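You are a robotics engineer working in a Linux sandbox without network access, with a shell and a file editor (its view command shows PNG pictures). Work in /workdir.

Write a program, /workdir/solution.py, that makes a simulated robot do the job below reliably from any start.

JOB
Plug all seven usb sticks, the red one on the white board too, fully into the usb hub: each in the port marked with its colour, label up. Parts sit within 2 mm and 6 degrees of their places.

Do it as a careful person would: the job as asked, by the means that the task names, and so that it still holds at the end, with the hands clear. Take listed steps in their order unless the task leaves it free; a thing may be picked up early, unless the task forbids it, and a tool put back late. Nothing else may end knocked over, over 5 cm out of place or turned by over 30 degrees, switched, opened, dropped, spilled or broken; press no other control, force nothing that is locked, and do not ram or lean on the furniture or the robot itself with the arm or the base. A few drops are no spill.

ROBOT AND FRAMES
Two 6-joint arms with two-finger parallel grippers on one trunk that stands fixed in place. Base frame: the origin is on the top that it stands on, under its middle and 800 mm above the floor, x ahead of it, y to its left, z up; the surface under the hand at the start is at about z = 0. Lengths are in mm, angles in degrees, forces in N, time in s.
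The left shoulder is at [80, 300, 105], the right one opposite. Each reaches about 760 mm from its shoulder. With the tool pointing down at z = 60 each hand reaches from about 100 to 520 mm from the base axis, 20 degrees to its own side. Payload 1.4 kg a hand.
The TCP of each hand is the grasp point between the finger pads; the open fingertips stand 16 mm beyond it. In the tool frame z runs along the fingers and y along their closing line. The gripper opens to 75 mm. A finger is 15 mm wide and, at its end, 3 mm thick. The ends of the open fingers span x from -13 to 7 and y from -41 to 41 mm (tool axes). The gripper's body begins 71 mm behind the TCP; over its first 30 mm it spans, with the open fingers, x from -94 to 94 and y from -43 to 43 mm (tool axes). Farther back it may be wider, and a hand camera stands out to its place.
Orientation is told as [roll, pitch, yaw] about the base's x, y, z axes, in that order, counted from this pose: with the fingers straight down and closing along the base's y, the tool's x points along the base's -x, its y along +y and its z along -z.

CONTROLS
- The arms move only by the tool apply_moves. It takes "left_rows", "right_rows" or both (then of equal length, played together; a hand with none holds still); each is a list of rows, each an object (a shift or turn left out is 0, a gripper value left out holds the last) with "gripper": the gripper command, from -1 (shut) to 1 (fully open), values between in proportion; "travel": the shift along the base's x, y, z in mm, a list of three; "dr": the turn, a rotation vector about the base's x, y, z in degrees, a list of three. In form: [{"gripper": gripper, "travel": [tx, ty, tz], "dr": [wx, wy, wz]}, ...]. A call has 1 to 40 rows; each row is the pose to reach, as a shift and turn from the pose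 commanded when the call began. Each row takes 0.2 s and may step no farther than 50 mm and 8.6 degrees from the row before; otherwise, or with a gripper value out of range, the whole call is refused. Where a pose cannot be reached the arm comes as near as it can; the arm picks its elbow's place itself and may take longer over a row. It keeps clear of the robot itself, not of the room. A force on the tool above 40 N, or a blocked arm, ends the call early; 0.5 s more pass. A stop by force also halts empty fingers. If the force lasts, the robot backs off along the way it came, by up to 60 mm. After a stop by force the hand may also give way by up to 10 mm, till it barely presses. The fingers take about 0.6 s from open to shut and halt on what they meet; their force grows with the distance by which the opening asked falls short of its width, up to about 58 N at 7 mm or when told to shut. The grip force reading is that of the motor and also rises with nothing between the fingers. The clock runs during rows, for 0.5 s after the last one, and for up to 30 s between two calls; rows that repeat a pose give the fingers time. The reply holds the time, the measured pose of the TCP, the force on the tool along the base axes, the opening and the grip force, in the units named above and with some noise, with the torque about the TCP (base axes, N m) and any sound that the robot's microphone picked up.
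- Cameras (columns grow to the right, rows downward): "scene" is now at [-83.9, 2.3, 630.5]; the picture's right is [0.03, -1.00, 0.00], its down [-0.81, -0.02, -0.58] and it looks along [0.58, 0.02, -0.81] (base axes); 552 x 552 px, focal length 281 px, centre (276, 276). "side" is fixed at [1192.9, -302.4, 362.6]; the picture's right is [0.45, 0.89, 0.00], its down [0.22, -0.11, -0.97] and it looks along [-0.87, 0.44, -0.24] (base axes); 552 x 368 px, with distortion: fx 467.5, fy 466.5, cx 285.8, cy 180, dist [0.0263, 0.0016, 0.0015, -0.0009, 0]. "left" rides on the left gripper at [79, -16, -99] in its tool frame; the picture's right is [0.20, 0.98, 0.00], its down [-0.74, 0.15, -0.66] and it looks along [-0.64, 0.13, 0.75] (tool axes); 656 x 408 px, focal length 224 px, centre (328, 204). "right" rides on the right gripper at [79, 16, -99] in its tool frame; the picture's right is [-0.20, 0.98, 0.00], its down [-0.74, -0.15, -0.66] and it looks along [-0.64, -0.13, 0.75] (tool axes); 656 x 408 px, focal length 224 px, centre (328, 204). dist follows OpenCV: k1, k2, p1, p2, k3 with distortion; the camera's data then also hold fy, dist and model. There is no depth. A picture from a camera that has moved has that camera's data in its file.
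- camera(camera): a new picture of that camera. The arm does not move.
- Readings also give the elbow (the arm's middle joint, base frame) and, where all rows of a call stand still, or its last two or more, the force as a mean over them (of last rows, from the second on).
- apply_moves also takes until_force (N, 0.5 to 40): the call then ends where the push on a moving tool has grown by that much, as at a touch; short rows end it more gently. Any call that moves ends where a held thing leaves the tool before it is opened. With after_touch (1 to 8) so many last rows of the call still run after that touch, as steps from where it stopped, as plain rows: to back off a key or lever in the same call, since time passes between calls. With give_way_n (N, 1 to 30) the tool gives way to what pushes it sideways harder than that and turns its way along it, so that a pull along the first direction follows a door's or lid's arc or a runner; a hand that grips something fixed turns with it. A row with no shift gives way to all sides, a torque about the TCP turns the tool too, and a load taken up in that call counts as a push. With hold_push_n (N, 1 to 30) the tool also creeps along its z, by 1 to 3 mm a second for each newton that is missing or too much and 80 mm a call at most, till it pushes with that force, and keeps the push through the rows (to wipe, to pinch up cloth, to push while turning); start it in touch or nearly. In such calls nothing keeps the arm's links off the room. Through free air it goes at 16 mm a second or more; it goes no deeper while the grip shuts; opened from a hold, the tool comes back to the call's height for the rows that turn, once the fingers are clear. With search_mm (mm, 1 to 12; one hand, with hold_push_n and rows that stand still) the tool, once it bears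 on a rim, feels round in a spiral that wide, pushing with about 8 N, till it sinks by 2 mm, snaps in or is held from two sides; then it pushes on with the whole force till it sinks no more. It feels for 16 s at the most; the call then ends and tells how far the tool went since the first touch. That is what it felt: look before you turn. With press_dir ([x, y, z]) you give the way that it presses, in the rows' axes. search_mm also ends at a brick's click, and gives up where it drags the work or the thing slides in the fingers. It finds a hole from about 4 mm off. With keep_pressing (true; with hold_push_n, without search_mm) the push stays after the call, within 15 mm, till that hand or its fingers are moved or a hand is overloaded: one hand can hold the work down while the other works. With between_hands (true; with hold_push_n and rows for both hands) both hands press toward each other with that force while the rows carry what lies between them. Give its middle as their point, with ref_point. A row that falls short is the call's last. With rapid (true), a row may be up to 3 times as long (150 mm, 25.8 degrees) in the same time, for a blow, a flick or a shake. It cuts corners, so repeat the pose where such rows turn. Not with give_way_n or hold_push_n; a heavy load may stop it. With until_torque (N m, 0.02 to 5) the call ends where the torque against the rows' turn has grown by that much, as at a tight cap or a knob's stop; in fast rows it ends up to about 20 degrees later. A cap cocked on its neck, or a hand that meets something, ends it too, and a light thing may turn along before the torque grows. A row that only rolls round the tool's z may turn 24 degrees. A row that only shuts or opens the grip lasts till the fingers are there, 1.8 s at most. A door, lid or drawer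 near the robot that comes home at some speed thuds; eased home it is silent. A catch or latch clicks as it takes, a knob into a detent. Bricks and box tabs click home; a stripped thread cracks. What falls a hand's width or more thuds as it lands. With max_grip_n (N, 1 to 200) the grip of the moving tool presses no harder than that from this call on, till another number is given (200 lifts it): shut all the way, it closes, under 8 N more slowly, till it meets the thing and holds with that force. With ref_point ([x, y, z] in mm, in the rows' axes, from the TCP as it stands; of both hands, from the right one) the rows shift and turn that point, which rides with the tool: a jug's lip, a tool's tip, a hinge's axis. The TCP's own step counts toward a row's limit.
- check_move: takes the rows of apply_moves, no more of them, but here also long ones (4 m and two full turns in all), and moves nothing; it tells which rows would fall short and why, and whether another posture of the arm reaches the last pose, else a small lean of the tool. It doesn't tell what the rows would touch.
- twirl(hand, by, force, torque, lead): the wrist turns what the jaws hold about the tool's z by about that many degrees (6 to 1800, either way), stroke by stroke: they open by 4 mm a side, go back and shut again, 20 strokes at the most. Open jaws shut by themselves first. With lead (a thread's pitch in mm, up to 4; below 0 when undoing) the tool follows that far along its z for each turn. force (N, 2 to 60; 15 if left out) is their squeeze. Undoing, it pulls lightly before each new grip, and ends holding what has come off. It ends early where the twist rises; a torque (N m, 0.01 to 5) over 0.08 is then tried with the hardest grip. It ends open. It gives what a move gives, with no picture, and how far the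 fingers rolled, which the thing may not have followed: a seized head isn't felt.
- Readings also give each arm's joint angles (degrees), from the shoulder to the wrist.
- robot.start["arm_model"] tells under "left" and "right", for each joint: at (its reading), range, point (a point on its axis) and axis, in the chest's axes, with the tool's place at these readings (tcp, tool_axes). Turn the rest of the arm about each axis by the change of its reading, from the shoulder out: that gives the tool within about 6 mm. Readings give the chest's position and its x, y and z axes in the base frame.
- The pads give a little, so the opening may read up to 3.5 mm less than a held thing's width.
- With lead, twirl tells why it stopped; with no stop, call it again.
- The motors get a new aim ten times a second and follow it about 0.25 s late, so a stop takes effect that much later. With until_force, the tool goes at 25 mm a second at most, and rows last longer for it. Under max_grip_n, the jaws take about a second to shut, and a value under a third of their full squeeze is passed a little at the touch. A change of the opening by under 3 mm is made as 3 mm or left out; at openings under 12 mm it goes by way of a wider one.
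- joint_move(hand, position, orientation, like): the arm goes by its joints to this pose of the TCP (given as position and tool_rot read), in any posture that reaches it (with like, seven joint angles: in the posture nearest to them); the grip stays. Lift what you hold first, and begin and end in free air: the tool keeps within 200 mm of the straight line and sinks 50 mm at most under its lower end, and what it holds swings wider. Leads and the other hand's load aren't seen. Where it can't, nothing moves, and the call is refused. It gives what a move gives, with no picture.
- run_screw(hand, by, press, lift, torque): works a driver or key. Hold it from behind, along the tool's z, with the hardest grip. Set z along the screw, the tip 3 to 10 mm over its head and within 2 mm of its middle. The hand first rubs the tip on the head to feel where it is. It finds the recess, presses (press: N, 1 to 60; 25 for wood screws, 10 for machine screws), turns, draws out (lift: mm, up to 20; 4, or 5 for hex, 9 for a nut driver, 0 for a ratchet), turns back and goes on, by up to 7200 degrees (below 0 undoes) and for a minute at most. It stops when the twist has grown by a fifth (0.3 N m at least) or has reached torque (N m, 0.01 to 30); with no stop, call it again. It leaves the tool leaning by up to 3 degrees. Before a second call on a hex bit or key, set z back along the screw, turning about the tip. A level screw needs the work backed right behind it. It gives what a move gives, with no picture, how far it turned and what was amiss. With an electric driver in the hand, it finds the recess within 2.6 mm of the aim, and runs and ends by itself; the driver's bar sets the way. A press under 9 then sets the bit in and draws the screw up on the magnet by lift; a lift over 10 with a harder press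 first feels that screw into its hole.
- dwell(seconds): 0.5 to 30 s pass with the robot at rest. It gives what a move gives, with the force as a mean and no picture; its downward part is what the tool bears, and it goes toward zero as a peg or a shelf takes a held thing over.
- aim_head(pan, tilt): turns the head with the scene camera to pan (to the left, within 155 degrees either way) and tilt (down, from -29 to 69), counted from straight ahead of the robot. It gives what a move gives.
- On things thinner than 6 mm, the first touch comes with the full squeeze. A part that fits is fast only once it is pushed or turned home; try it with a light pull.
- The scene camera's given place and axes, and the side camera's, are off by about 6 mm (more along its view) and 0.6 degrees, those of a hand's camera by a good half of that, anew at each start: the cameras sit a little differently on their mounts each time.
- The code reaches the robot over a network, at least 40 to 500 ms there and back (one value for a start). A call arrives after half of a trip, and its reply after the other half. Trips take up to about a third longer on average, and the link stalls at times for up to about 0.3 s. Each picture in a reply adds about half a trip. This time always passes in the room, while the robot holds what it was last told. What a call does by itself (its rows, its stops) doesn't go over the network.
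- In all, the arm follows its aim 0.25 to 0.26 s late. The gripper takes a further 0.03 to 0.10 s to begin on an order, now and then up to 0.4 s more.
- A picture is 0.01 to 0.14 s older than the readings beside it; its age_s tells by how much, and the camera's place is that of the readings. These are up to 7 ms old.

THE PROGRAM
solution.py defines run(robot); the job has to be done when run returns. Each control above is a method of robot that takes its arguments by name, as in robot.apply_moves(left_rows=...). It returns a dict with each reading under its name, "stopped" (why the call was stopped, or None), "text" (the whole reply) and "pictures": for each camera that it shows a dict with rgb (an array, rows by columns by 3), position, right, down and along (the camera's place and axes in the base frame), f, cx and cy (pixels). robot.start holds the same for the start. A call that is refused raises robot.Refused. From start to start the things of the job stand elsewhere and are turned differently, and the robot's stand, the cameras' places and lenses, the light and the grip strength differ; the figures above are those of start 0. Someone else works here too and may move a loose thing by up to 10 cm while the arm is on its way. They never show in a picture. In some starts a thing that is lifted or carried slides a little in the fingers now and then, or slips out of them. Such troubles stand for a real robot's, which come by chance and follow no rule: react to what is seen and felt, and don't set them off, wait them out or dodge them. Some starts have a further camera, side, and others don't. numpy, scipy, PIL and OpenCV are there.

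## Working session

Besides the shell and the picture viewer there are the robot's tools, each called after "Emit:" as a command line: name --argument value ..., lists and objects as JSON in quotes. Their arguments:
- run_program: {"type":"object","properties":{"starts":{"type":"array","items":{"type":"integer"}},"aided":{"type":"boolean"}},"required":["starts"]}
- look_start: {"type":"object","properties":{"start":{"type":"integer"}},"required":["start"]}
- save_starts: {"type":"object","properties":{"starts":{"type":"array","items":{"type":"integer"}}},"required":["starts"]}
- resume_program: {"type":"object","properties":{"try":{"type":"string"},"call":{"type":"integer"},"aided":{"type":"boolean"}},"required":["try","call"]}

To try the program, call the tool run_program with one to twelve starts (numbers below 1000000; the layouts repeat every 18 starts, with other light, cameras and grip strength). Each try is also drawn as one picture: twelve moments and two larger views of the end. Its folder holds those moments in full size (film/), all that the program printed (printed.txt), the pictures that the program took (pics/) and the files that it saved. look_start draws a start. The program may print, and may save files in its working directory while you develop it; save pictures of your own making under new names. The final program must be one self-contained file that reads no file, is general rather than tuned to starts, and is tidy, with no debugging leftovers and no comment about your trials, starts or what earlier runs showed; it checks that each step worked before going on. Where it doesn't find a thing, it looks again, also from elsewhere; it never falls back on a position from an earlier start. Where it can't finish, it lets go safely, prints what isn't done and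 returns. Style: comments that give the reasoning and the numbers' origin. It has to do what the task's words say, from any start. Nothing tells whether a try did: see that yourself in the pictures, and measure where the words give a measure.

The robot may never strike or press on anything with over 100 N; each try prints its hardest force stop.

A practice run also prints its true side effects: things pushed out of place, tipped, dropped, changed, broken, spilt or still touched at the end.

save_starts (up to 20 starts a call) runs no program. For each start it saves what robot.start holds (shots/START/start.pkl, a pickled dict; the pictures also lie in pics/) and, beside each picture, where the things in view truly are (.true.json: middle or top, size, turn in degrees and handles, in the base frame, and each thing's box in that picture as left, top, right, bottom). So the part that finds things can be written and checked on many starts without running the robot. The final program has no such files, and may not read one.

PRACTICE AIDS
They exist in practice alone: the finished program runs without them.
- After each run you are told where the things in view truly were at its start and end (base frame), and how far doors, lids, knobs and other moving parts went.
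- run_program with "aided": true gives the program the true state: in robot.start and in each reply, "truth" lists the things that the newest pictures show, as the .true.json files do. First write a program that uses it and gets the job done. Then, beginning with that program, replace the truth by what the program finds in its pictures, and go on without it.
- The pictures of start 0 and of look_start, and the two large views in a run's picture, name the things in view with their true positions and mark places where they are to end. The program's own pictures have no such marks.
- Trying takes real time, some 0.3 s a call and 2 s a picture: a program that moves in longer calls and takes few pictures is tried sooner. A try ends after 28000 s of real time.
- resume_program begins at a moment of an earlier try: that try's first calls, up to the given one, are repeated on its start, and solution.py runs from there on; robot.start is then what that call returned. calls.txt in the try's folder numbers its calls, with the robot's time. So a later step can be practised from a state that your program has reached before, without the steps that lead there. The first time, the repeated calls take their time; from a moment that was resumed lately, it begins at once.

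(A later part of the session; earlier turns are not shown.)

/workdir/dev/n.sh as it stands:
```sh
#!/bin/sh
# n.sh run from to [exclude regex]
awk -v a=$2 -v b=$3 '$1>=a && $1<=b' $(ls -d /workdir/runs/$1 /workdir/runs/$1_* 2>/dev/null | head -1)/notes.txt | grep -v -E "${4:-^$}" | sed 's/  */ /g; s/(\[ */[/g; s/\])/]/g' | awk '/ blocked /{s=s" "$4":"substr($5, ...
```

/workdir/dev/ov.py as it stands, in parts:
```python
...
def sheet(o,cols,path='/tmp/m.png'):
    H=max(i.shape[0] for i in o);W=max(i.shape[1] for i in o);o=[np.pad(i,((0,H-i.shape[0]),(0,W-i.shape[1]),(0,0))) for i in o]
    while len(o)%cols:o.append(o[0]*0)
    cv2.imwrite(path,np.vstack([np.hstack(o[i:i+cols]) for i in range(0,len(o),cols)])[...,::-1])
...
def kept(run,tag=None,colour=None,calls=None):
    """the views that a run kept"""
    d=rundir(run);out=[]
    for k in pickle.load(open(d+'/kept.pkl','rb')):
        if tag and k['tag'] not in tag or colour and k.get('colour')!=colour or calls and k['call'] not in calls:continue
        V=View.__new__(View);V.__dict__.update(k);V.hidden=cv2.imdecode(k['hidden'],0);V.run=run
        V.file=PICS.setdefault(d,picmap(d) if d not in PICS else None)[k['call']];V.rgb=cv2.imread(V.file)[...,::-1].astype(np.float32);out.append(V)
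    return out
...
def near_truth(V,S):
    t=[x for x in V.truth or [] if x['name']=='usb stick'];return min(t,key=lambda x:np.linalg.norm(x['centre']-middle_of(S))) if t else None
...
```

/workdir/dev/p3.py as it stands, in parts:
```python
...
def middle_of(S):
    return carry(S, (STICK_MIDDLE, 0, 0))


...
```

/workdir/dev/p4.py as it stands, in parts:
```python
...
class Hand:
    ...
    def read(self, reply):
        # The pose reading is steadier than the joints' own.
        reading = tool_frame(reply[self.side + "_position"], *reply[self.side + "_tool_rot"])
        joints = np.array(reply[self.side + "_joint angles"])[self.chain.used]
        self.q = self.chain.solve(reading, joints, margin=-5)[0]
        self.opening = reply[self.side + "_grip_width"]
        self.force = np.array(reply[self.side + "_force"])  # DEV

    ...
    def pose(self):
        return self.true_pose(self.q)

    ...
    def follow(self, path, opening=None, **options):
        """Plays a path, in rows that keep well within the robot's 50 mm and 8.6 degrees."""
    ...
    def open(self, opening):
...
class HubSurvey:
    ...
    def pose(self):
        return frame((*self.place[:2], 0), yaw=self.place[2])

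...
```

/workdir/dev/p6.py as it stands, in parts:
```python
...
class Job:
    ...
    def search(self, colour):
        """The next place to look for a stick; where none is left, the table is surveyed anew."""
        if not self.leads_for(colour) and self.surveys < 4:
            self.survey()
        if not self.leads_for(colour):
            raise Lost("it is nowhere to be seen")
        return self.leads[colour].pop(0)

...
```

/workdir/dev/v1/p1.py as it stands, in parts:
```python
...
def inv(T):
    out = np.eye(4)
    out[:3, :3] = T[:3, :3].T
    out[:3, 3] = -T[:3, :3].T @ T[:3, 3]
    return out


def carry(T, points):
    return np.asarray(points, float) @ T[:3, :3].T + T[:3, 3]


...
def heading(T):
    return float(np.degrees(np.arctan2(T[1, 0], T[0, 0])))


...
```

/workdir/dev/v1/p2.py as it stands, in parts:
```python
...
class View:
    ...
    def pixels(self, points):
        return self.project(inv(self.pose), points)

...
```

```bash
cd /workdir; cat dev/p6.py
```

```text
# ---------------------------------------------------------------------------- the job

# Where a hand looks out over its half of the table: bearing, radius and turn as in Hand.at_station.
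LOOKOUTS = ((10, 400, 10), (0, 260, -100), (-20, 300, 10), (-40, 260, -90), (-60, 300, 10))
# A plug slides in freely for 5 mm, resists from there on, and snaps home from about 8 mm.
SEATED = 11.2
UP = np.array([0.0, 0.0, 1.0])
PLUG_TIP = frame((PLUG_LENGTH, 0, 0))


class Lost(Trouble):
    """A stick is not where it was thought to be."""


def back(T, distance):
    """A tool pose, drawn back along the fingers."""
    return T @ frame((0, 0, -distance))


def lying(S):
    return stick_at(middle_of(S), heading(S))


def tip_in(port, S):
    """Where the tip of the plug is in a port's frame."""
    return (inv(port) @ S @ PLUG_TIP)[:3, 3]


def on_axis(port, depth):
    """The pose of a stick that is in line with a port, its tip at some depth."""
    return port @ frame((depth - PLUG_LENGTH, 0, 0))


def pitched(S, x, pitch):
    """A stick's pose, pitched about the point x of its axis."""
    return S @ frame((x, 0, 0), pitch=pitch) @ frame((-x, 0, 0))


class Job:
    def __init__(self, robot):
        self.robot = robot
        self.hands = [Hand(robot, side) for side in ("left", "right")]
        self.hands[0].partner, self.hands[1].partner = self.hands[::-1]
        # sticks holds the poses as far as known; depths holds those sticks that were let go in their ports.
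        self.sticks, self.depths, self.leads, self.views = {}, {}, {}, []
        self.surveys = 0

    def scene(self):
        picture = self.robot.camera(camera="scene")["pictures"]["scene"]
        return View(picture, camera_pose(picture))

    def others(self, colour):
        return [S for name, S in self.sticks.items() if name != colour]

    def seated(self, colour):
        return self.depths.get(colour, 0) > SEATED

    def measure_hub(self):
        found = find_hub(self.scene())
        for pan, tilt in ((0, 55), (20, 50), (-20, 50), (0, 68)):
            if found is None:
                for hand in self.hands:
                    hand.park()
                self.robot.aim_head(pan=pan, tilt=tilt)
                found = find_hub(self.scene())
        if found is None:
            raise Trouble("the hub was not found")
        self.hub = HubSurvey(self.hands, *found)
        for hand in self.hands:
            if not (self.hub.calibrate(hand) or self.hub.calibrate(hand)):
                raise Trouble(f"the {hand.side} hand's camera does not make out the hub")
        self.planner = Planner(self.hub)

    # ------------------------------------------------------------------------ finding sticks

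    def survey(self):
        """Pictures of the whole table, each time from somewhat different places."""
        shift = (0, 9, -9)[self.surveys % 3]
        self.surveys += 1
        for hand in self.hands:
            hand.park()
        self.views, self.leads = [self.scene()], {}
        for hand in self.hands:
            for bearing, radius, turn in LOOKOUTS:
                with contextlib.suppress(Trouble):
                    # Nearly shut fingers hide least.
                    hand.travel(hand.at_station(bearing + shift, radius + shift, 135, -5, turn), 20)
                    self.views.append(hand.look())
            hand.park()
        for view in self.views: keep("survey", view)  # DEV

    def blind(self):
        return [self.hub.corners, *(carry(self.sticks[colour], stick_corners(2)) for colour in self.depths)]

    def leads_for(self, colour):
        """The places where the survey shows something like this stick, likeliest first."""
        if colour not in self.leads:
            found = []
            for view in self.views:
                camera = view.pose[:3, 3]
                for x, y in itertools.product((130, 370, 610), (-330, -90, 150, 390)):
                    # The white board, 13 mm thick, lies far out on the left.
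                    centre = np.array([x, y, 17 if x > 500 and y > 0 else 4])
                    # Beyond 5.5 mm a pixel a stick is only a speck.
                    if np.sum((camera - centre) ** 2) / (view.f * camera[2]) < 5.5:
                        found += find_sticks(view, colour, centre, 125, self.blind())
            groups = []
            for score, S in sorted(found, key=lambda entry: -entry[0]):
                group = next((g for g in groups if np.linalg.norm(middle_of(g[1]) - middle_of(S)) < 35), None)
                if group is None:
                    groups.append(group := [0.0, S])
                group[0] += max(0.0, score - 0.4) ** 2
            groups.sort(key=lambda g: -g[0])
            self.leads[colour] = [S for weight, S in groups[:3] if weight > max(0.03, 0.25 * groups[0][0])]
            note("leads", colour, [(round(w, 2), *middle_of(S)[:2].round().tolist(), round(heading(S))) for w, S in groups[:3]], quiet=True)  # DEV
        return self.leads[colour]

    def search(self, colour):
        """The next place to look for a stick; where none is left, the table is surveyed anew."""
        if not self.leads_for(colour) and self.surveys < 4:
            self.survey()
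        if not self.leads_for(colour):
            raise Lost("it is nowhere to be seen")
        return self.leads[colour].pop(0)

    def spot(self, hand, colour):
        """Finds a stick from 70 mm above where it should be; it may have been moved by 100 mm."""
        view, middle = hand.look(), middle_of(self.sticks[colour])
        searches = [((*middle[:2], ON_HUB), 30, ()), ((*middle[:2], 4), 125, self.blind())] if middle[2] > 35 else [(middle, 125, self.blind())]
        keep("spot", view, colour=colour, S=self.sticks[colour])  # DEV
        for centre, reach, blind in searches:
            for score, S in find_sticks(view, colour, centre, reach, blind):
                spread = (8, 8, 1 if centre[2] > 35 else 4, 1, 1, 6)
                fit = fit_stick(view, inv(view.pose) @ S, colour, within(spread)) if score > 0.52 else None
                note("  spot", colour, round(score, 2), (middle_of(S) - middle).round(), round(wrap(heading(S) - heading(self.sticks[colour]))), fit and (round(fit[1], 2), round(fit[2], 2), colour_of(view, fit[0], colour)), quiet=True)  # DEV
                if fit is None or colour_of(view, fit[0], colour) != colour:
                    continue
                # Shadows can look like the white stick, but they bear no lettering.
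                if fit[1] > 0.35 if colour == "white" else score > 0.62 and fit[2] < 0.65:
                    return lying(view.pose @ fit[0])
        raise Lost("it is not where it seemed to be")

    def inspect(self, hand, colour):
        """The pose of the stick that lies just below the fingertips, and the camera's place."""
        view, S = hand.look(), self.sticks[colour]
        if S[2, 3] > 35:
            S = along_sight(S, view.pose[:3, 3], UP, ON_HUB - S[2, 3])
        guesses = [inv(view.pose) @ stick_at(middle_of(S), heading(S) + turn) for turn in (-4, 0, 4)]
        score, T = max((match_stick(view, T, colour, 12, True) for T in guesses), key=lambda match: match[0])
        fit = fit_stick(view, T, colour, at_known_distance(T, (5, 5, 5, 0.7, 0.7, 4))) if score > 0.38 else None
        keep("inspect", view, colour=colour, S=S, fit=fit)  # DEV
        note("  inspect", colour, round(score, 2), fit and (round(fit[2], 2), offset(inv(S) @ view.pose @ fit[0]).round(1)), quiet=True)  # DEV
        if fit is None:
            raise Trouble("it is no longer under the hand")
        found = lying(view.pose @ fit[0])
        return along_sight(found, view.pose[:3, 3], UP, S[2, 3] - found[2, 3]), view.pose[:3, 3]

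    def see_hub(self, view, S):
        """The hub's pose as it shows behind a stick at S. Between the two, the arm's errors cancel."""
        view = copy.deepcopy(view)
        for stick in (S, *(self.sticks[colour] for colour in self.depths)):
            view.hide(inv(view.pose) @ stick, stick_corners(1.5), 2)
        seen = fit_hub(view, inv(view.pose) @ self.hub.pose, self.hub.marks, 16)
        note("    hub", seen and (round(seen[2], 1), (carry(view.pose @ seen[0] @ inv(self.hub.pose), S[:3, 3]) - S[:3, 3]).round(1), turn_of(view.pose @ seen[0] @ inv(self.hub.pose)).round(1)), quiet=True)  # DEV
        return self.hub.pose if seen is None else view.pose @ seen[0]

    def see_load(self, hand, colour, grip):
        """Checks that the stick is still held and measures how. Returns the view and the hub's pose."""
        if not grip.widths[0] < hand.opening < grip.widths[1]:
            raise Trouble("the stick has slipped")
        view, S = hand.look(), hand.pose @ hand.held
        prior = inv(view.pose) @ S
        # A stick that slides in the fingers also turns between the pads.
        matches = [match_stick(view, pitched(prior, grip.pose[0, 3], pitch), colour, 12, True) for pitch in (0, -12, 12)]
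        score, T = max(matches, key=lambda match: match[0] + 0.05 * (match is matches[0]))
        slid = np.linalg.norm(middle_of(T) - middle_of(prior)) > 1.5
        spread = (5, 2, 5, 2, 8, 2) if slid else (2, 1.5, 2, 1.5, 1, 1.5)
        fit = fit_stick(view, T, colour, at_known_distance(prior, spread), prior) if score > 0.3 else None
        keep("load", view, colour=colour, S=S, fit=fit, held=hand.held)  # DEV
        note("  load", colour, [round(m[0], 2) for m in matches], slid, fit and (round(fit[2], 2), offset(inv(prior) @ fit[0]).round(1)), quiet=True)  # DEV
        if fit is not None:
            hand.held = inv(hand.pose) @ view.pose @ fit[0]
        return view, self.see_hub(view, hand.pose @ hand.held)

    def see_depth(self, view, hub, colour, depths):
        """How deep a stick is in its port; it is looked for near the given depths. None if it is not there."""
        port = inv(view.pose) @ hub @ self.hub.port(colour)
        # A plug that is only part way in may hang.
        guesses = [pitched(on_axis(port, depth), PLUG_LENGTH - depth, pitch) for depth in depths
                   for pitch in ((0,) if depth > 10 else (0, -8, -16))]
        matches = [match_stick(view, T, colour, 2, True) for T in guesses]
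        best = int(np.argmax([score for score, _ in matches]))
        fit = fit_stick(view, matches[best][1], colour, within((3, 0.4, 0.3, 1, 1.5, 1)), guesses[best])
        keep("depth", view, colour=colour, S=view.pose @ guesses[best], fit=fit)  # DEV
        note("  depth", colour, round(matches[best][0], 2), best, fit and (round(fit[2], 2), offset(inv(port) @ fit[0] @ PLUG_TIP).round(1)), quiet=True)  # DEV
        return tip_in(port, fit[0])[0] if fit is not None and matches[best][0] > 0.3 else None

    # ------------------------------------------------------------------------ handling sticks

    def approach(self, colour):
        """Brings a hand over a stick, set for its next carry, and returns that carry."""
        ready = None
        for _ in range(5):
            step = self.planner.plan(self.sticks[colour], colour, self.others(colour), ready)
            if step is None:
                raise Lost("there is no way to take it to its port")
            hand, grip = step[:2]
            over = back(self.sticks[colour] @ grip.pose, 70)
            if (hand, grip) == ready and np.abs(gap(over, hand.pose)).max() < 20:
                return step
            hand.partner.park()
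            hand.travel(over, grip.opening)
            self.sticks[colour], ready = self.spot(hand, colour), (hand, grip)
        raise Trouble("it does not stay in one place")

    def feel_ground(self, hand, grip, S):
        """How much higher than thought a stick lies, from touching the ground beside it with some 4 N."""
        for press in (5, 11, 17):
            hand.glide(raised(S @ grip.pose, -press), 6)
            rise = (carry(hand.pose, TIP) - carry(S @ grip.pose, TIP))[2]
            note("  ground", press, round(rise, 1), "z", round(S[2, 3] + rise, 1), hand.force, quiet=True)  # DEV
            if rise > 2.5 - press:
                hand.follow(hand.line(raised(S @ grip.pose, rise + 3)))
                return rise
        raise Trouble("the fingers find no ground")

    def grasp(self, hand, grip, S, press):
        """Goes down to a stick, press mm beyond touching what it lies on, and shuts gently on it."""
        hand.glide(raised(S @ grip.pose, -press), 8)
        # The fingers centre and straighten the stick; the other errors of the hold remain.
        error = offset(inv(S @ grip.pose) @ hand.pose)
        hand.close((5, 15, 200))
        note("  grasp", error.round(1), hand.opening, hand.force, quiet=True)  # DEV
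        if not grip.widths[0] < hand.opening < grip.widths[1]:
            raise Trouble(f"the fingers shut to {hand.opening} mm")
        hand.held = inv(grip.pose @ nudge(error * (1, 0, 1, 0, 1, 0)))

    def pick_up(self, hand, colour, grip):
        for _ in range(3):
            guess = self.sticks[colour]
            hand.settle(back(guess @ grip.pose, 24))
            S, camera = self.inspect(hand, colour)
            self.sticks[colour] = S
            if np.abs(gap(S, guess)).max() < 5:
                break
        if S[2, 3] < 35:
            S = self.sticks[colour] = along_sight(S, camera, UP, self.feel_ground(hand, grip, S))
        self.grasp(hand, grip, S, 0 if grip.roll else 1)
        hand.follow(hand.line(raised(hand.pose, 15), 6))

    def put_down(self, hand, colour, grip, place):
        hand.travel(raised(place @ inv(hand.held), 20))
        hand.settle(raised(place @ inv(hand.held), 12))
        hub = self.see_load(hand, colour, grip)[1]
        self.set_down(hand, grip, hub @ inv(self.hub.pose) @ place)
        self.sticks[colour] = place

    def set_down(self, hand, grip, S):
        hand.glide(raised(S @ inv(hand.held), -1.5), 5)
        note("  set", gap(S @ inv(hand.held), hand.pose).round(1), hand.force, quiet=True)  # DEV
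        self.let_go(hand, grip)

    def let_go(self, hand, grip):
        hand.open(grip.release)
        hand.follow(hand.line(back(hand.true_pose(hand.aim), 24), 6))

    def press(self, hand, port, steps):
        """Leads the held plug's tip through steps of (depth, y, z, push in N, shake) at a port."""
        steps = np.array(steps, float)
        tips = np.array([port @ frame(step[:3]) for step in steps])
        q = hand.joints_for(tips @ inv(hand.held @ PLUG_TIP), hand.q)[0]
        hand.follow(q + hand.lead(q, port[:3, 3], steps[:, 3:4] * port[:3, 0]) + steps[:, 4:] * SHAKE)

    def touch_face(self, hand, colour, grip, port):
        """Rests the plug's tip on the hub, half beside the mouth. Returns the port's pose.

        The touch tells the stick's distance from the camera, which the picture alone does not.
        """
        self.press(hand, port, [(depth, 5, 0, push, (-1) ** k) for k, (depth, push) in enumerate(
            ((-4, 0), (-2, 0), (0, 0), (1, 0), (2, 0.7), (2, 1.5), (2, 2.2), (2, 3), (2, 3)))] + [(2, 5, 0, 3, 0)])
        view, hub = self.see_load(hand, colour, grip)
        port, S = hub @ self.hub.port(colour), hand.pose @ hand.held
        T = inv(view.pose) @ along_sight(S, view.pose[:3, 3], port[:3, 0], -tip_in(port, S)[0])
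        fit = fit_stick(view, T, colour, within((0.15, 1, 2, 1, 2, 1)))
        hand.held = inv(hand.pose) @ view.pose @ (T if fit is None else fit[0])
        note("  touch", colour, tip_in(port, S).round(1), offset(inv(port) @ hand.pose @ hand.held @ PLUG_TIP).round(1), "grip", offset(grip.pose @ hand.held).round(1), hand.force, quiet=True)  # DEV
        return port

    def enter(self, hand, colour, grip):
        """Works the plug into the mouth of its port, and returns the port's pose.

        The mouth takes the plug from about 1 mm off, and friction keeps the arm from being so
        exact. So the tip is rubbed to and fro over the mouth under a push of 2 N.
        """
        port = self.hub.pose @ self.hub.port(colour)
        hand.travel(raised(on_axis(port, -10), 40) @ inv(hand.held))
        port = self.see_load(hand, colour, grip)[1] @ self.hub.port(colour)
        hand.follow(hand.line(on_axis(port, -10) @ inv(hand.held), 12))
        for attempt in range(4):
            hand.settle(on_axis(port, -6) @ frame((0, 5, 0)) @ inv(hand.held), tolerance=1.5)
            port = self.touch_face(hand, colour, grip, port)
            k = np.arange(31 + 15 * attempt)
            across = (5 + attempt / 2) * np.cos(k * np.pi / 3)
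            upward = (3.5 + attempt / 2) * np.sin(2 * np.pi * k / k[-1])
            rub = [(2, y, z, 2 + attempt / 2, 0.7 * (-1) ** i) for i, (y, z) in enumerate(zip(across, upward))]
            self.press(hand, port, rub + [(3, 0, 0, 3, shake) for shake in (1, -1, 1, 0)])
            felt = tip_in(port, hand.pose @ hand.held)
            seen = tip_in(self.see_load(hand, colour, grip)[1] @ self.hub.port(colour), hand.pose @ hand.held)
            note("  swept", colour, felt.round(1), seen.round(1), hand.force, quiet=attempt == 0)  # DEV
            if felt[0] + seen[0] > 2 * 2.3 and np.abs(seen[1:]).max() < 2.5:
                # Plug and port are now in line, so the plug's place is the best measure of the port's.
                return port @ frame(tip_in(port, hand.pose @ hand.held) * (0, 1, 1))
            self.press(hand, port, [(depth, 0, 0, 0, (-1) ** depth) for depth in range(1, -8, -1)])
        raise Trouble("the plug does not find the port")

    def push_home(self, hand, colour, grip, port):
        """Pushes till the picture shows the plug seated, and lets go. About 0.7 of the push asked arrives."""
        self.depths[colour], self.sticks[colour] = 5, self.hub.pose @ self.hub.port(colour)
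        last = 3
        for push in (23, 28):
            ramp = np.r_[np.linspace(last, push, 10), [push] * 4]
            try:
                self.press(hand, port, [(PLUG_LENGTH, 0, 0, force, (-1) ** k) for k, force in enumerate(ramp)])
                last = push
            except Trouble as trouble:
                note("!! push", trouble)  # DEV
                # The robot takes an arm that lags far behind its aim for blocked, and eases off.
                last = 0
            view, S = hand.look(), hand.pose @ hand.held
            felt = tip_in(port, S)[0]
            depth = self.see_depth(view, self.see_hub(view, S), colour, (4, 7, 10, 13)) or 0
            note("  pushed", colour, push, round(felt, 1), round(depth, 1), hand.force, quiet=depth > SEATED)  # DEV
            if depth > SEATED:
                break
        self.press(hand, port, [(felt, 0, 0, force, (-1) ** k * (force > 0))
                                for k, force in enumerate(np.linspace(last, 0, 12))])
        self.let_go(hand, grip)

    def check_port(self, hand, colour):
        """Looks how deep a stick that was let go sits in its port."""
        view = hand.look()
        depth = self.see_depth(view, self.see_hub(view, self.sticks[colour]), colour, (4, 7, 10, 13))
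        note(colour, "in", depth and round(depth, 1), hand.side)  # DEV
        if depth is None:
            del self.depths[colour]
            self.sticks[colour] = raised(on_axis(self.sticks[colour], -15), 4 - PORT_Z)
        else:
            self.depths[colour] = depth

    def push_again(self, colour):
        """Takes hold of a stick that is only part way in its port, and pushes it home."""
        port = self.hub.pose @ self.hub.port(colour)
        hand, grip = self.planner.way_to_port(colour, self.others(colour))
        hand.partner.park()
        hand.travel(back(on_axis(port, self.depths[colour]) @ grip.pose, 45), grip.release)
        hand.settle(back(on_axis(port, self.depths[colour]) @ grip.pose, 24))
        self.check_port(hand, colour)
        if colour in self.depths and not self.seated(colour):
            try:
                self.grasp(hand, grip, on_axis(port, self.depths[colour]), 1)
                self.push_home(hand, colour, grip, port)
            except Trouble:
                self.let_go(hand, grip)
            self.check_port(hand, colour)

    def recover(self, hand, colour, grip):
        """After trouble: a stick that is still held goes back where it was taken from."""
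        if colour in self.depths or hand.held is None:
            self.let_go(hand, grip)
        elif hand.opening < 5:
            # It fell out on the way, so most likely it lies below the hand.
            self.sticks[colour], self.leads[colour] = stick_at((*hand.pose[:2, 3], 4), heading(hand.pose @ hand.held)), []
            self.let_go(hand, grip)
        else:
            port = self.hub.pose @ self.hub.port(colour)
            if np.linalg.norm(tip_in(port, hand.pose @ hand.held)) < 15:
                self.press(hand, port, [(-8, 0, 0, force, 0) for force in (0, -2, -4, -2, 0)])
            hand.travel(raised(self.sticks[colour] @ inv(hand.held), 12))
            self.set_down(hand, grip, self.sticks[colour])

    def carry_on(self, colour):
        """One carry of a stick toward its port."""
        hand, grip, place, pose = self.approach(colour)
        start = self.planner.source(self.sticks[colour], [])[0]
        note(colour, hand.side, grip.name, "to", place, quiet=place != colour)  # DEV
        try:
            self.pick_up(hand, colour, grip)
            if place == colour:
                self.push_home(hand, colour, grip, self.enter(hand, colour, grip))
                self.check_port(hand, colour)
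            else:
                self.put_down(hand, colour, grip, pose)
        except Trouble as trouble:
            note("!!", colour, hand.side, grip.name, place, str(trouble)[:110])  # DEV
            self.planner.doubt(start if hand.held is None else place, hand, grip, 0.6)
            self.recover(hand, colour, grip)

    def plug(self, colour):
        for _ in range(7):
            if self.seated(colour):
                return
            try:
                if colour in self.depths:
                    self.push_again(colour)
                else:
                    if colour not in self.sticks:
                        self.sticks[colour] = self.search(colour)
                    self.carry_on(colour)
            except Lost as trouble:
                note("!! lost", colour, trouble)  # DEV
                self.sticks.pop(colour, None)
            except Trouble as trouble:
                note("!! trouble", colour, str(trouble)[:110])  # DEV

    def run(self):
        self.measure_hub()
        self.survey()
        for colour in COLOURS:
            if self.leads_for(colour):
                self.sticks[colour] = self.leads[colour].pop(0)

        def under_ports(colour):
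            x, y, _ = carry(inv(self.hub.pose), middle_of(self.sticks.get(colour, frame((1000, 0, 0)))))
            return -120 < x < 0 and abs(y) < HUB_SIZE[1] / 2 + 40

        # Sticks that lie in front of the hub go first, before plugged ones stand out over them.
        for colour in sorted(self.hub.order, key=under_ports, reverse=True):
            self.plug(colour)


def run(robot):
    robot = Recorder(robot)  # DEV
    job = Job(robot)
    try:
        job.run()
    except Trouble as trouble:
        print("Stopped:", trouble)
    except BaseException:  # DEV
        robot.save(); raise  # DEV
    for hand in job.hands:
        with contextlib.suppress(Trouble):
            hand.park()
    missing = [colour for colour in COLOURS if not job.seated(colour)]
    print("Not plugged in: " + ", ".join(missing) if missing else "All seven sticks are plugged in.")
    robot.save()  # DEV
```

```bash
cd /workdir; ls runs | tail -12; cat dev/lib.py dev/ov.py; cat /tmp/t5.py | head -70; python3 - <<'E'
import pickle,glob,collections
c=collections.Counter()
for d in glob.glob('runs/019_*'):
    log=pickle.load(open(d+'/log.pkl','rb'))
    for n,k,o in log:
        if n=='apply_moves':
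            for l in o['text'].split('\n'):
                if 'reach' in l or 'leant' in l or 'stop' in l.lower(): c[l[:260]]+=1
for l,n in c.most_common(14): print(n,l)
E
```

```text
016_start41
016_start50
016_start67
016_start76
017_start0
018_start0
019_start1
019_start11
019_start4
019_start5
020_start11
021_start11
import os;os.environ.setdefault('OPENBLAS_NUM_THREADS','1')
import pickle,sys,json,glob,time
for _p in sorted(glob.glob('/workdir/dev/p[0-9].py')):exec(compile(open(_p).read(),_p,'exec'))
np.set_printoptions(suppress=True,linewidth=190)
def rpy(T):return Rotation.from_matrix(T[:3,:3]).as_euler('xyz',degrees=True)
def show(T):return np.r_[T[:3,3],rpy(T)].round(1)
def note(*a,quiet=False):print(*a)
def keep(*a,**k):pass
exec(open('/workdir/dev/ov.py').read())
def crop(im,uv,half=(80,70),sc=3):
    u,v=np.round(uv).astype(int);i=cv2.copyMakeBorder(np.clip(im,0,255).astype(np.uint8),200,200,200,200,0)
    return cv2.resize(i[v+200-half[1]:v+200+half[1],u+200-half[0]:u+200+half[0]],None,fx=sc,fy=sc,interpolation=cv2.INTER_CUBIC)
def sheet(o,cols,path='/tmp/m.png'):
    H=max(i.shape[0] for i in o);W=max(i.shape[1] for i in o);o=[np.pad(i,((0,H-i.shape[0]),(0,W-i.shape[1]),(0,0))) for i in o]
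    while len(o)%cols:o.append(o[0]*0)
    cv2.imwrite(path,np.vstack([np.hstack(o[i:i+cols]) for i in range(0,len(o),cols)])[...,::-1])
class Replay:
    """stands in for the robot when going through a log"""
    def __init__(s,L):s.start=L[0][2];s.pic=None
    def camera(s,camera):return s.pic
def views(run,tags=None):
    if '_' not in run:run+='_*'
    """yields (tag,hand,view) for every hand picture, with the calibration redone"""
    L=pickle.load(open(glob.glob(f'/workdir/runs/{run}/log.pkl')[0],'rb'));rb=Replay(L);hands=[Hand(rb,s) for s in('left','right')]
    p=rb.start['pictures']['scene'];hub=HubSurvey(hands,*find_hub(View(p,camera_pose(p))));out=[];n0={}
    for n,k,o in L[1:]:
        if 'left_position' in o:
            for h in hands:h.read(o)
        if n.startswith('camera') and k['camera']!='scene':
            h=hands[k['camera']=='right'];rb.pic=o;V=h.look();V.tool=h.pose;V.opening=h.opening;V.cam=h.camera_in_tool();V.q=h.q;V.side=h.side
            if n.endswith(':cal'):hub.sight(h,V,20 if h.side in n0 else 35);n0[h.side]=1
            else:out.append((n[7:],V))
    return out,hub,hands
def loadD():
    D=pickle.load(open('/tmp/D.pkl','rb'))
    def mk(d):
        V=View.__new__(View);V.__dict__.update(d);V.rgb=V.rgb.astype(np.float32);return V
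    for s in D:D[s]['views']=[mk(d) for d in D[s]['views']];D[s]['scene']=mk(D[s]['scene'])
    return D
def tpose(t):return frame(t['centre'],yaw=t['yaw']+180)@frame((-STICK_MIDDLE,0,0))
def rundir(run):
    return glob.glob('/workdir/runs/'+(run if '_' in run else run+'_*'))[0]
def kept(run,tag=None,colour=None,calls=None):
    """the views that a run kept"""
    d=rundir(run);out=[]
    for k in pickle.load(open(d+'/kept.pkl','rb')):
        if tag and k['tag'] not in tag or colour and k.get('colour')!=colour or calls and k['call'] not in calls:continue
        V=View.__new__(View);V.__dict__.update(k);V.hidden=cv2.imdecode(k['hidden'],0);V.run=run
        V.file=PICS.setdefault(d,picmap(d) if d not in PICS else None)[k['call']];V.rgb=cv2.imread(V.file)[...,::-1].astype(np.float32);out.append(V)
    return out
PICS={}
def picmap(d):
    L=pickle.load(open(d+'/log.pkl','rb'));calls=[o['call'] for n,k,o in L if n=='camera']
    files=sorted((f for f in glob.glob(d+'/pics/*.png') if not os.path.basename(f).startswith('000_')),key=lambda f:int(os.path.basename(f).split('_')[0]))
    return dict(zip(calls,files))
def overlay(V,T,colour,half=(60,60),sc=3,gamma=.7,draw=True):
    uv=V.project(T,(-15,0,0));im=crop(255*(np.clip(V.rgb,0,255)/255)**gamma,uv,half,sc).copy();o=np.round(uv)-half
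    if draw:
        for (x0,x1,hw,z) in((-BODY_LENGTH,0,BODY_HALF_WIDTH,4),(0,PLUG_LENGTH,PLUG_HALF_WIDTH,1.9),(LABEL_X-13.3,LABEL_X+13.3,6.8,4)):
            for p in(V.project(T,[(x0,hw,z),(x1,hw,z),(x1,-hw,z),(x0,-hw,z)])-o+.5)*sc-.5:cv2.circle(im,tuple(np.round(p).astype(int).tolist()),1,(255,0,255),-1)
    cv2.putText(im,str(getattr(V,'call','')),(3,14),0,.5,(255,255,0));return im
def near_truth(V,S):
    t=[x for x in V.truth or [] if x['name']=='usb stick'];return min(t,key=lambda x:np.linalg.norm(x['centre']-middle_of(S))) if t else None
def calviews(run):
    """the calibration views of a run, per hand, as (hand, [views])"""
    d=rundir(run);L=pickle.load(open(d+'/log.pkl','rb'));rb=Replay(L);hands=[Hand(rb,s) for s in('left','right')];pm=picmap(d);out={h:[] for h in hands};scenes=[]
    for n,k,o in L[1:]:
        if 'left_position' in o:
            for h in hands:h.read(o)
        if n=='camera':
            o['pictures'][k['camera']]['rgb']=cv2.imread(pm[o['call']])[...,::-1]
            if k['camera']=='scene':
                p=o['pictures']['scene'];scenes.append(View(p,camera_pose(p)))
                if out[hands[1]]:break
            else:
                h=hands[k['camera']=='right'];rb.pic=o;V=h.look();V.q=h.q;V.reply=o;V.opening=h.opening;out[h].append(V)
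    return out,scenes[0],rb
exec(open('/workdir/dev/lib.py').read())
class Fake:
    def __init__(s,st):s.start=st
    def check_move(s,**k):return {'text':'ok'}
def truth(s):
    seen={}
    for f in sorted(glob.glob(f'/workdir/shots/{s}/pics/*.true.json')):
        d=json.load(open(f));items=d if isinstance(d,list) else d.get('things',d)
        for t in items:
            if 'usb' in t['name']:seen[tuple(t['centre'])]=t
    return list(seen.values())
def fake_reach(hand,grip,S,ported):
    T=S@frame((-25 if ported else 0,0,0))@grip.pose;c=(T@hand.mount)[:2,3]
    return np.linalg.norm(c-hand.chain.foot)>85 and np.linalg.norm(c)>60
if __name__=='__main__':
  for s in map(int,sys.argv[1:]):
    st=pickle.load(open(f'/workdir/shots/{s}/start.pkl','rb'));rb=Fake(st);hands=[Hand(rb,x) for x in('left','right')]
    p=st['pictures']['scene'];hub=HubSurvey(hands,*find_hub(View(p,camera_pose(p))))
    t0=time.time();P=Planner(hub);P.in_reach=fake_reach;print(s,hub.place.round(),round(time.time()-t0,1),np.isfinite(P.costs).mean().round(2))
    others=[]
    for c,t in zip(COLOURS,truth(s)):
        P.plan(tpose(t),c,others) or print('NONE',c);others.append(hub.pose@hub.port(c))
    print(time.time()-t0)
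144 stops so far: 1
2 left hand out of reach, approached as far as the arm can: row 1 (row 1: the arm would meet the robot's body; short by 6.0 mm and 1.0 degrees)
2 left hand out of reach, approached as far as the arm can: row 2 (row 2: the arm would meet the robot's body; short by 5.0 mm and 2.0 degrees)
1 left hand out of reach, approached as far as the arm can: row 2 (row 2: the arm would meet the robot's body; short by 6.0 mm and 2.0 degrees)
1 left hand out of reach, approached as far as the arm can: row 2 (row 2: the arm would meet the robot's body; short by 4.0 mm and 2.0 degrees)
1 left hand out of reach, approached as far as the arm can: row 1 (row 1: the arm would meet the robot's body; short by 8.0 mm and 1.0 degrees)
1 left hand out of reach, approached as far as the arm can: row 2 (row 2: the arm would meet the robot's body; short by 3.0 mm and 1.0 degrees)
1 stopped in row 14 (left hand): the arm was blocked; the commanded pose is now the measured one
1 right hand out of reach, approached as far as the arm can: row 6 (row 6: the arm would meet the robot's body; short by 4.0 mm and 2.0 degrees)
1 stopped in row 21 (right hand): the held thing left the tool; the commanded pose is now the measured one
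```

```bash
cd /workdir; python3 - <<'E'
import pickle,glob,collections,re
c=collections.Counter();shown=0
for d in glob.glob('runs/019_*'):
    log=pickle.load(open(d+'/log.pkl','rb'))
    seen=0
    for i,(n,k,o) in enumerate(log):
        if n=='check_move' and 'fall short' in o['text']:
            seen+=1
            if seen in(1,4):print(d,len(list(k.values())[0]),o['text'][:700].replace('\n',' | '),'\n')
        if n=='apply_moves' and 'out of reach' in o['text']:
            print('AP',d[-7:],o['call'],len(list(k.values())[0]),re.search(r'row \d+ \(.*',o['text'])[0][:90], 'dt',round(o['t']-[x for x in log[:i] if 't' in x[2]][-1][2]['t'],1))
print([ (k,type(v)) for k,v in [x for x in log if x[0]=='check_move'][0][2].items()])
E
```

```text
runs/019_start5 28 left hand would fall short: row 23, 24, 25, 26, 27, 28 (row 23: the arm would meet the robot's body; short by 5.0 mm and 0.0 degrees; another posture of the arm reaches the last pose) 

runs/019_start5 30 left hand would fall short: row 24, 25, 26, 27, 28, 29, 30 (row 24: the arm would meet the robot's body; short by 6.0 mm and 0.0 degrees; another posture of the arm reaches the last pose) 

AP _start5 97 6 row 1 (row 1: the arm would meet the robot's body; short by 6.0 mm and 1.0 degrees) dt 0.8
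AP _start5 98 6 row 2 (row 2: the arm would meet the robot's body; short by 6.0 mm and 2.0 degrees) dt 1.1
AP _start5 99 6 row 2 (row 2: the arm would meet the robot's body; short by 4.0 mm and 2.0 degrees) dt 1.0
AP _start5 120 6 row 1 (row 1: the arm would meet the robot's body; short by 8.0 mm and 1.0 degrees) dt 0.9
AP _start5 121 6 row 2 (row 2: the arm would meet the robot's body; short by 5.0 mm and 2.0 degrees) dt 1.0
AP _start5 122 6 row 2 (row 2: the arm would meet the robot's body; short by 3.0 mm and 1.0 degrees) dt 1.1
AP _start5 142 6 row 1 (row 1: the arm would meet the robot's body; short by 6.0 mm and 1.0 degrees) dt 0.9
AP _start5 143 6 row 2 (row 2: the arm would meet the robot's body; short by 5.0 mm and 2.0 degrees) dt 1.0
runs/019_start1 23 left hand would fall short: row 15, 16, 17, 18, 19, 20, 21, 22, 23 (row 15: the arm would meet the robot's body; short by 19.0 mm and 0.0 degrees; another posture of the arm reaches the last pose) 

runs/019_start1 23 left hand would fall short: row 15, 16, 17, 18, 19, 20, 21, 22, 23 (row 15: the arm would meet the robot's body; short by 26.0 mm and 1.0 degrees; another posture of the arm reaches the last pose) 

runs/019_start4 28 right hand would fall short: row 17, 18, 19, 20, 21, 22, 23, 24, 25, 26, 27, 28 (row 17: the arm would meet the other arm; short by 32.0 mm and 1.0 degrees; no clear posture reaches the last pose from here; it does with the tool turned by [3.0, 15.0, 2.0] degrees about the base axes) 

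runs/019_start4 30 right hand would fall short: row 23, 24, 25, 26, 27, 28, 29, 30 (row 23: the arm would meet the robot's body; short by 25.0 mm and 0.0 degrees; no clear posture reaches the last pose from here; it does with the tool turned by [-25.0, 16.0, -3.0] degrees about the base axes) 

runs/019_start11 10 right hand would fall short: row 7, 8, 10 (row 7: the arm would meet the robot's body; short by 4.0 mm and 1.0 degrees; no clear posture reaches the last pose from here; it does with the tool turned by [-13.0, 7.0, -4.0] degrees about the base axes) 

runs/019_start11 30 left hand would fall short: row 22, 23, 24, 25, 26, 27, 28, 29 (row 22: the arm would meet the robot's body; short by 7.0 mm and 0.0 degrees; another posture of the arm reaches the last pose) 

AP start11 180 10 row 6 (row 6: the arm would meet the robot's body; short by 4.0 mm and 2.0 degrees) dt 3.2
[('stopped', <class 'NoneType'>), ('text', <class 'str'>), ('every row is in reach', <class 'str'>), ('truth', <class 'list'>), ('call', <class 'int'>), ('pictures', <class 'dict'>)]
```

```bash
cd /workdir; tail -2 runs/019_*/printed.txt | cut -c1-220; grep blocked runs/019_start11/notes.txt | awk '{print $4,$5,$6 $7 $8}' | grep red | tr '\n' ';' | cut -c1-1800; echo; cat dev/e21.py; cat runs/021_start11/printed.txt | head -50
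```

```text
red left (0,6,0);red left (0,-8,0);red left (0,-18,0);red left (0,-28,0);red left (0,-36,0);red left (0,-42,0);red left (0,-14,16);red left (0,-7,16);red left (0,-14,24);red left (0,-7,24);red left (0,0,16);red left (0,-14,-16);red left (0,-7,-16);red left (0,-14,31);red left (0,-7,31);red left (0,-7,-24);red left (0,-14,-24);red left (0,-14,37);red left (0,0,-16);red right (0,-7,16);red right (0,0,16);red left (0,-14,-31);red left (0,-7,-31);red left (0,0,-24);red left (0,-7,-37);red left (0,-14,-37);red left (0,0,-31);red left (0,6,-24);red left (0,-7,-42);red left (0,0,-37);red left (0,-7,-46);red left (0,6,-31);red left (0,-14,-42);red left (0,0,-42);red left (0,6,-37);red left (0,0,-46);red left (0,6,-42);red left (0,6,-46);


def run(robot):
    import re
    hands=[Hand(robot,s) for s in('left','right')];hands[0].partner,hands[1].partner=hands[::-1]
    rb=Recorder(robot);out={}
    xs=np.arange(175,175-30*2,-2.);h=hands[0]
    h.partner.park();h.travel(tool_frame((260,150,95),0,-5,0),18)
    for y,z in((216,23),(216,27),(216,31),(216,17),(206,23),(226,23)):
        for roll in (24,31,37):
            line=[]
            for pitch in(-28,-21,-14,-7,0):
                g=Grip(0,pitch,roll);T=np.array([frame((x,y,z))@g.pose for x in xs]);q,miss=h.joints_for(T)
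                path=np.vstack([np.linspace(h.q,q[0],5)[1:],q])
                t=robot.check_move(**{h.side+'_rows':h.rows(path)})['text']
                m=re.search(r'fall short: row ([\d, ]+)',t);bad=set(int(k)-5 for k in m.group(1).replace(',',' ').split()) if m else set()
                ok=[k for k in range(len(xs)) if k not in bad and miss[k]<.5]
                first=next((k for k in range(ok[0],len(xs)) if k not in ok),len(xs)) if ok else 0
                line.append('%3d'%(xs[first-1]) if ok else ' - ')
            print(y,z,'%3d:'%roll,' '.join(line),end='   ')
        print()
216 23  24: 149 145 141 141 141   216 23  31: 149 145 143 143 141   216 23  37: 147 143 143 143 143   
216 27  24: 147 143 139 141 141   216 27  31: 147 143 141 143 143   216 27  37: 147 143 143 143 143   
216 31  24: 145 141 139 141 141   216 31  31: 145 141 141 143 143   216 31  37: 145 141 143 143 143   
216 17  24: 151 147 143 141 141   216 17  31: 151 145 143 143 141   216 17  37: 151 145 145 143 141   
206 23  24: 143 139 137 137 137   206 23  31: 143 139 137 139 139   206 23  37: 143 137 137 139 139   
226 23  24: 151 147 143 143 141   226 23  31: 151 147 145 145 143   226 23  37: 151 147 147 145 143   tail: option used in invalid context -- 2
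```

```bash
cd /workdir; for d in runs/019_*; do tail -n 1 $d/printed.txt | cut -c1-220; done; ls runs/019_start5 runs/019_start5/film | head -40; dev/n.sh 019_start5 300 365
```

```text
real 1459 cpu 233 sim 990 {'camer': (106, 120), 'check': (186, 114), 'apply': (279, 869)}
real 1648 cpu 257 sim 1288 {'camer': (113, 170), 'check': (218, 190), 'apply': (273, 912)}
real 1190 cpu 201 sim 781 {'camer': (83, 112), 'check': (95, 78), 'apply': (210, 676)}
real 1856 cpu 259 sim 1440 {'camer': (140, 158), 'check': (222, 167), 'apply': (413, 1150)}
runs/019_start5:
calls.txt
film
film.png
kept.pkl
log.pkl
notes.txt
pics
printed.txt
solution.py

runs/019_start5/film:
00_0s.png
01_32s.png
02_82s.png
03_121s.png
04_239s.png
05_337s.png
06_521s.png
07_722s.png
08_881s.png
09_1032s.png
10_1288s.png
11_1440s.png
 301 845 !! lost white it is not where it seemed to be
 301 845 plan [('right', (180, -8, 0), [-154.0, -90.0], ('left', (0, -8, 0), 'green')]
 307 865 spot green 0.88 [-1. 6. -0.] 0 ((1.75), (0.21), 'green')
 307 865 plan [('right', (180, -8, 0), [-154.0, -90.0], ('left', (0, -8, 0), 'green')]
 307 865 green right (180, -8, 0) to 9
 310 870 inspect green 0.88 ((0.27), [-0.8, -0.6, 0.8, -0.1, -0.4, 0.1])
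 311 874 ground 5 13.7 z 20.6 [ 5.2 -5.4 15.9]
 316 881 grasp [-1. 0.7 0.8 -0. -0.3 -0.2] 0.0 [-0.2 0.2 0.4]
 316 881 !! green right (180, -8, 0) 9 the fingers shut to 0.0 mm
 318 884 plan [('right', (180, -8, 0), [-154.0, -90.0], ('left', (0, -8, 0), 'green')]
 320 888 spot green 0.74 [-1. 1. -0.] 2 ((1.92), (0.2), 'green')
 320 888 plan [('right', (180, -8, 0), [-154.0, -90.0], ('left', (0, -8, 0), 'green')]
 320 888 green right (180, -8, 0) to 9
 322 891 inspect green 0.86 ((0.27), [-0.8, -0.3, 0.9, -0.1, -0.8, 0.1])
 323 894 ground 5 13.4 z 21.3 [ 4.8 -6.7 14.6]
 328 902 grasp [-1.1 1.2 0.9 -0.3 -0.3 -0.1] 0.9 [ 0.8 -0.3 -0.4]
 328 902 !! green right (180, -8, 0) 9 the fingers shut to 0.9 mm
 330 905 plan [('right', (180, -8, 0), [-154.0, -90.0], ('left', (0, -8, 0), 'green')]
 332 908 spot green 0.73 [-1. 1. 0.] 2 ((1.0), (0.2), 'green')
 332 908 plan [('right', (180, -18, 0), [-154.0, -90.0], ('left', (0, -8, 0), 'green')]
 334 913 spot green 0.87 [ 1. -2. -0.] 1 ((1.28), (0.21), 'green')
 334 913 plan [('right', (180, -18, 0), [-154.0, -90.0], ('left', (0, -8, 0), 'green')]
 334 913 green right (180, -18, 0) to 9
 336 916 inspect green 0.83 ((0.27), [-0.5, -0.1, 0.8, 0. , -0.6, -0. ])
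 337 920 ground 5 -1.6 z 5.7 [ 0.4 -2.2 3.5]
 342 927 grasp [ 1. 1.5 -0.6 -0.2 0.2 0.3] 18.4 [-0.4 -1. -1.5]
 348 938 load green [0.7, 0.39, 0.28] False ((0.46), [-0. , 0. , -0.3, -0.6, 1.7, -0.3])
 348 938 hub None
 349 941 set [-0.8 -0.1 -7.5 -0.8 0.4 -0. ] [-0.5 0.2 5.1]
 351 943 plan [('left', (0, -8, 0), 'green')]
 355 960 spot green 0.77 [ 2. -6. 0.] -3 ((8.43), (0.33), 'green')
 355 960 plan [('left', (0, -8, 0), 'green')]
 355 960 green left (0, -8, 0) to green
 357 963 inspect green 0.76 ((0.37), [0.7, -0.7, 1.3, 0.1, -1.9, -0.4])
 361 971 grasp [ 1.4 -0.2 -6.9 -0.4 -0. 0.2] 18.6 [1.3 0.2 3.4]
 365 980 load green [0.57, 0.36, 0.39] True ((0.45), [-0.6, 2.1, 0.8, 0.3, -3.7, 0. ])
 365 980 hub (1.7, [0.2, -0.1, 0.5], [-0. , -0.1, 0.1])
```

View /workdir/start0/pics/000_side.png

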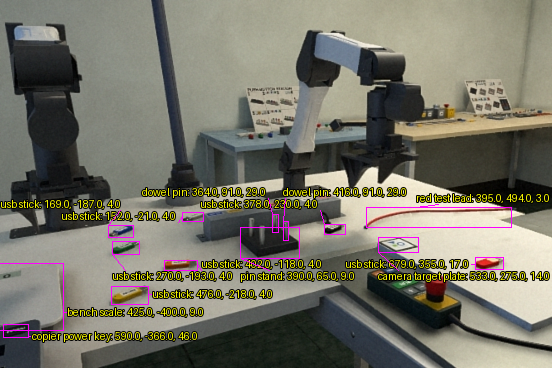

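```bash
cd /workdir; dev/n.sh 019_start1 300 330; cat > /tmp/a.py <<'E'
exec(open('/workdir/dev/lib.py').read())
o=[]
for run,calls in(('019_start5',(348,355,357)),('019_start1',range(310,325))):
    for V in kept(run,None,None,calls):
        print(run,V.call,V.tag,middle_of(V.S).round(),[ (t['centre'],t.get('tilt')) for t in [near_truth(V,V.S)] if t])
        im=np.clip(V.rgb,0,255).astype(np.uint8).copy();cv2.putText(im,f'{run} {V.call}',(3,14),0,.5,(255,255,0));o.append(im)
sheet(o[:6],2)
E
python3 /tmp/a.py
```

```text
 302 792 inspect blue 0.84 ((0.27), [-0.2, -0.4, 0.2, -0.5, -0.5, 0. ])
 303 795 ground 5 -0.3 z 1.4 [-0.3 -0.4 0.9]
 308 802 grasp [ 0.3 0.5 -0.4 0.2 0.1 -0.1] 18.5 [-0.7 -0.6 0.6]
 314 812 load blue [0.64, 0.48, 0.43] False ((0.61), [-0. , 0.7, 0. , 0.7, 0.4, 0.9])
 314 812 hub None
 315 815 set [ 0.4 -0. -7. -0.6 0.3 -0.1] [0.4 0.9 4.3]
 317 817 plan [('left', (0, -8, 0), 'blue')]
 321 831 spot blue 0.65 [ 2. -1. 1.] 1 ((2.75), (0.6), 'blue')
 321 831 plan [('left', (0, -8, 0), 'blue')]
 321 831 blue left (0, -8, 0) to blue
 324 836 inspect blue 0.71 ((0.69), [-1. , 1. , -1.5, 0.1, 1.6, 1.5])
 328 844 grasp [-0.3 -1.1 -7. 0. -0.4 -0.1] 19.5 [0.5 0.4 4.4]
019_start5 348 load [245.  -0.  62.] [([235.0, -10.0, 64.0], 0)]
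019_start5 355 spot [245.   0.  50.] [([234.0, -1.0, 50.0], 0)]
019_start5 357 inspect [247.  -7.  50.] [([234.0, -1.0, 50.0], 0)]
019_start1 314 load [230.  39.  61.] [([235.0, 41.0, 63.0], 0)]
019_start1 321 spot [230.  39.  50.] [([221.0, 39.0, 50.0], 0)]
019_start1 324 inspect [233.  37.  50.] [([235.0, 44.0, 58.0], 18)]
```

View /tmp/m.png

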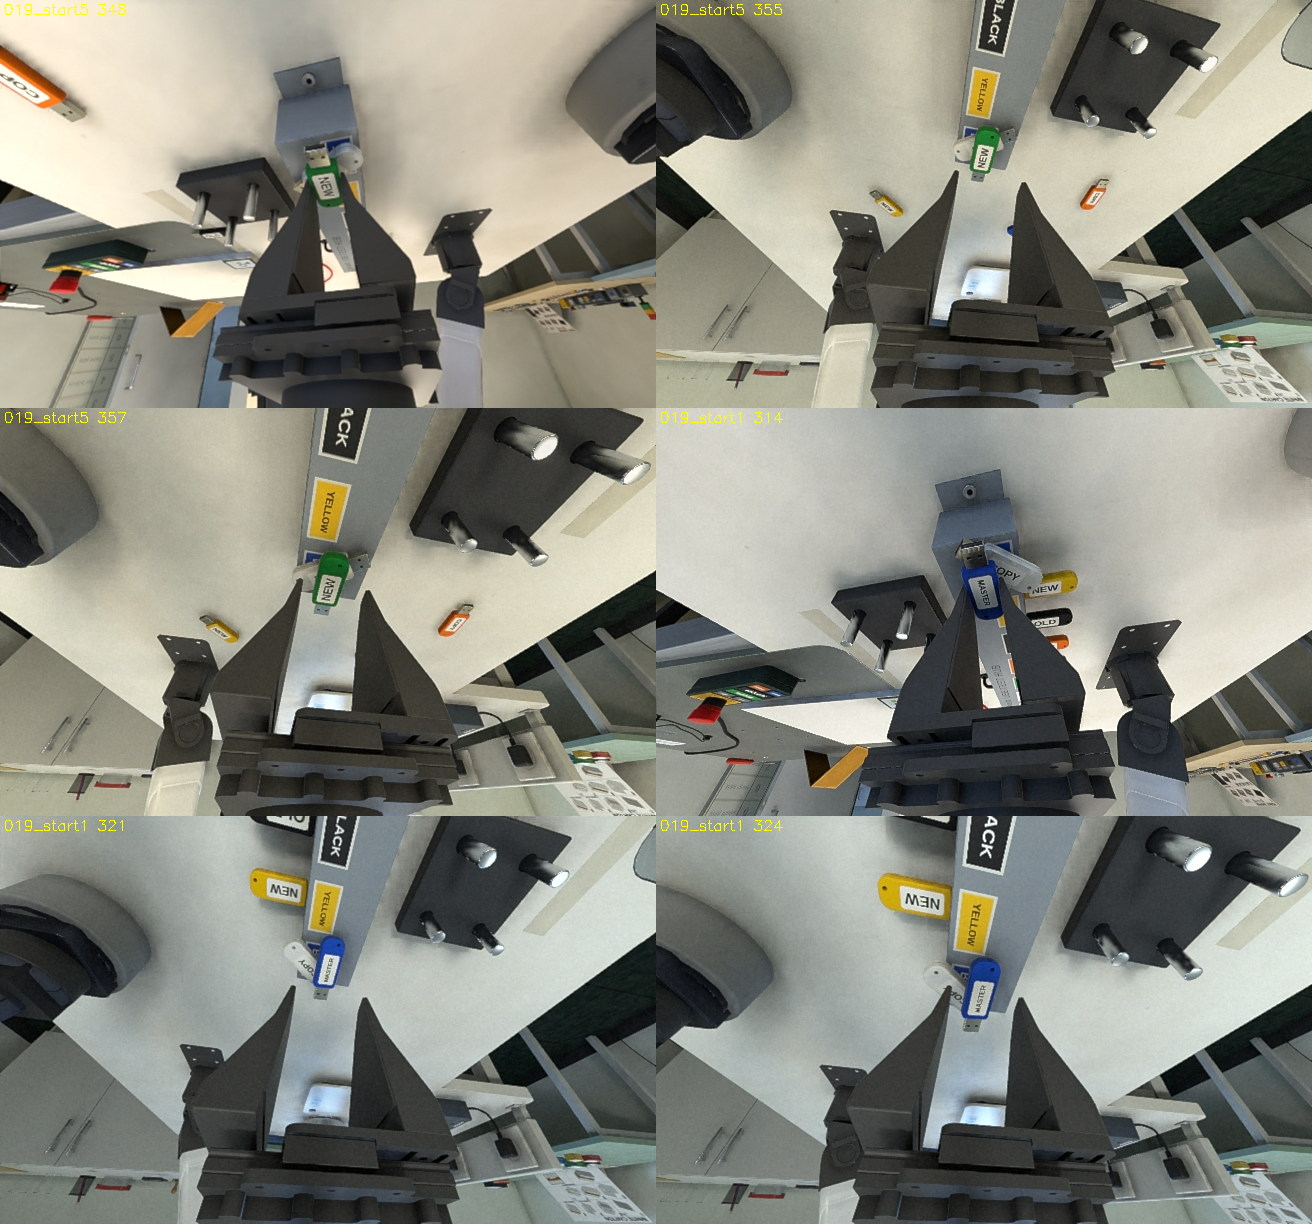

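```bash
cd /workdir
cat > /tmp/a.py <<'E'
exec(open('/workdir/dev/lib.py').read())
o=[]
Vs=kept('019_start5',None,None,(355,307,310))+kept('019_start1',None,None,(321,))
for V in Vs:
    im=cv2.resize(np.clip(255*(V.rgb/255)**.6,0,255).astype(np.uint8),None,fx=1,fy=1).copy()
    a=np.radians(np.arange(0,360,6))
    for r,z,c in((62,0,(255,0,255)),(62,40,(0,255,0)),(45,60,(255,255,0)),(20,100,(0,255,255))):
        P=np.c_[r*np.cos(a),r*np.sin(a),z+0*a];ok=carry(inv(V.pose),P)[:,2]>10
        for p in V.pixels(P)[ok]:cv2.circle(im,tuple(np.round(p).astype(int).tolist()),1,c,-1)
    o.append(im);print(V.call,V.pose[:3,3].round(),middle_of(V.S).round(),heading(V.S))
sheet(o,2)
E
python3 /tmp/a.py
```

```text
307 [ 160. -150.  180.] [ 98. -64.   3.] -45.00000000000002
310 [ 153. -144.  135.] [ 99. -59.   7.] -46.84041034506385
355 [219. 119. 220.] [245.   0.  50.] -86.69901242316192
321 [214. 157. 216.] [230.  39.  50.] -90.59204827924086
```

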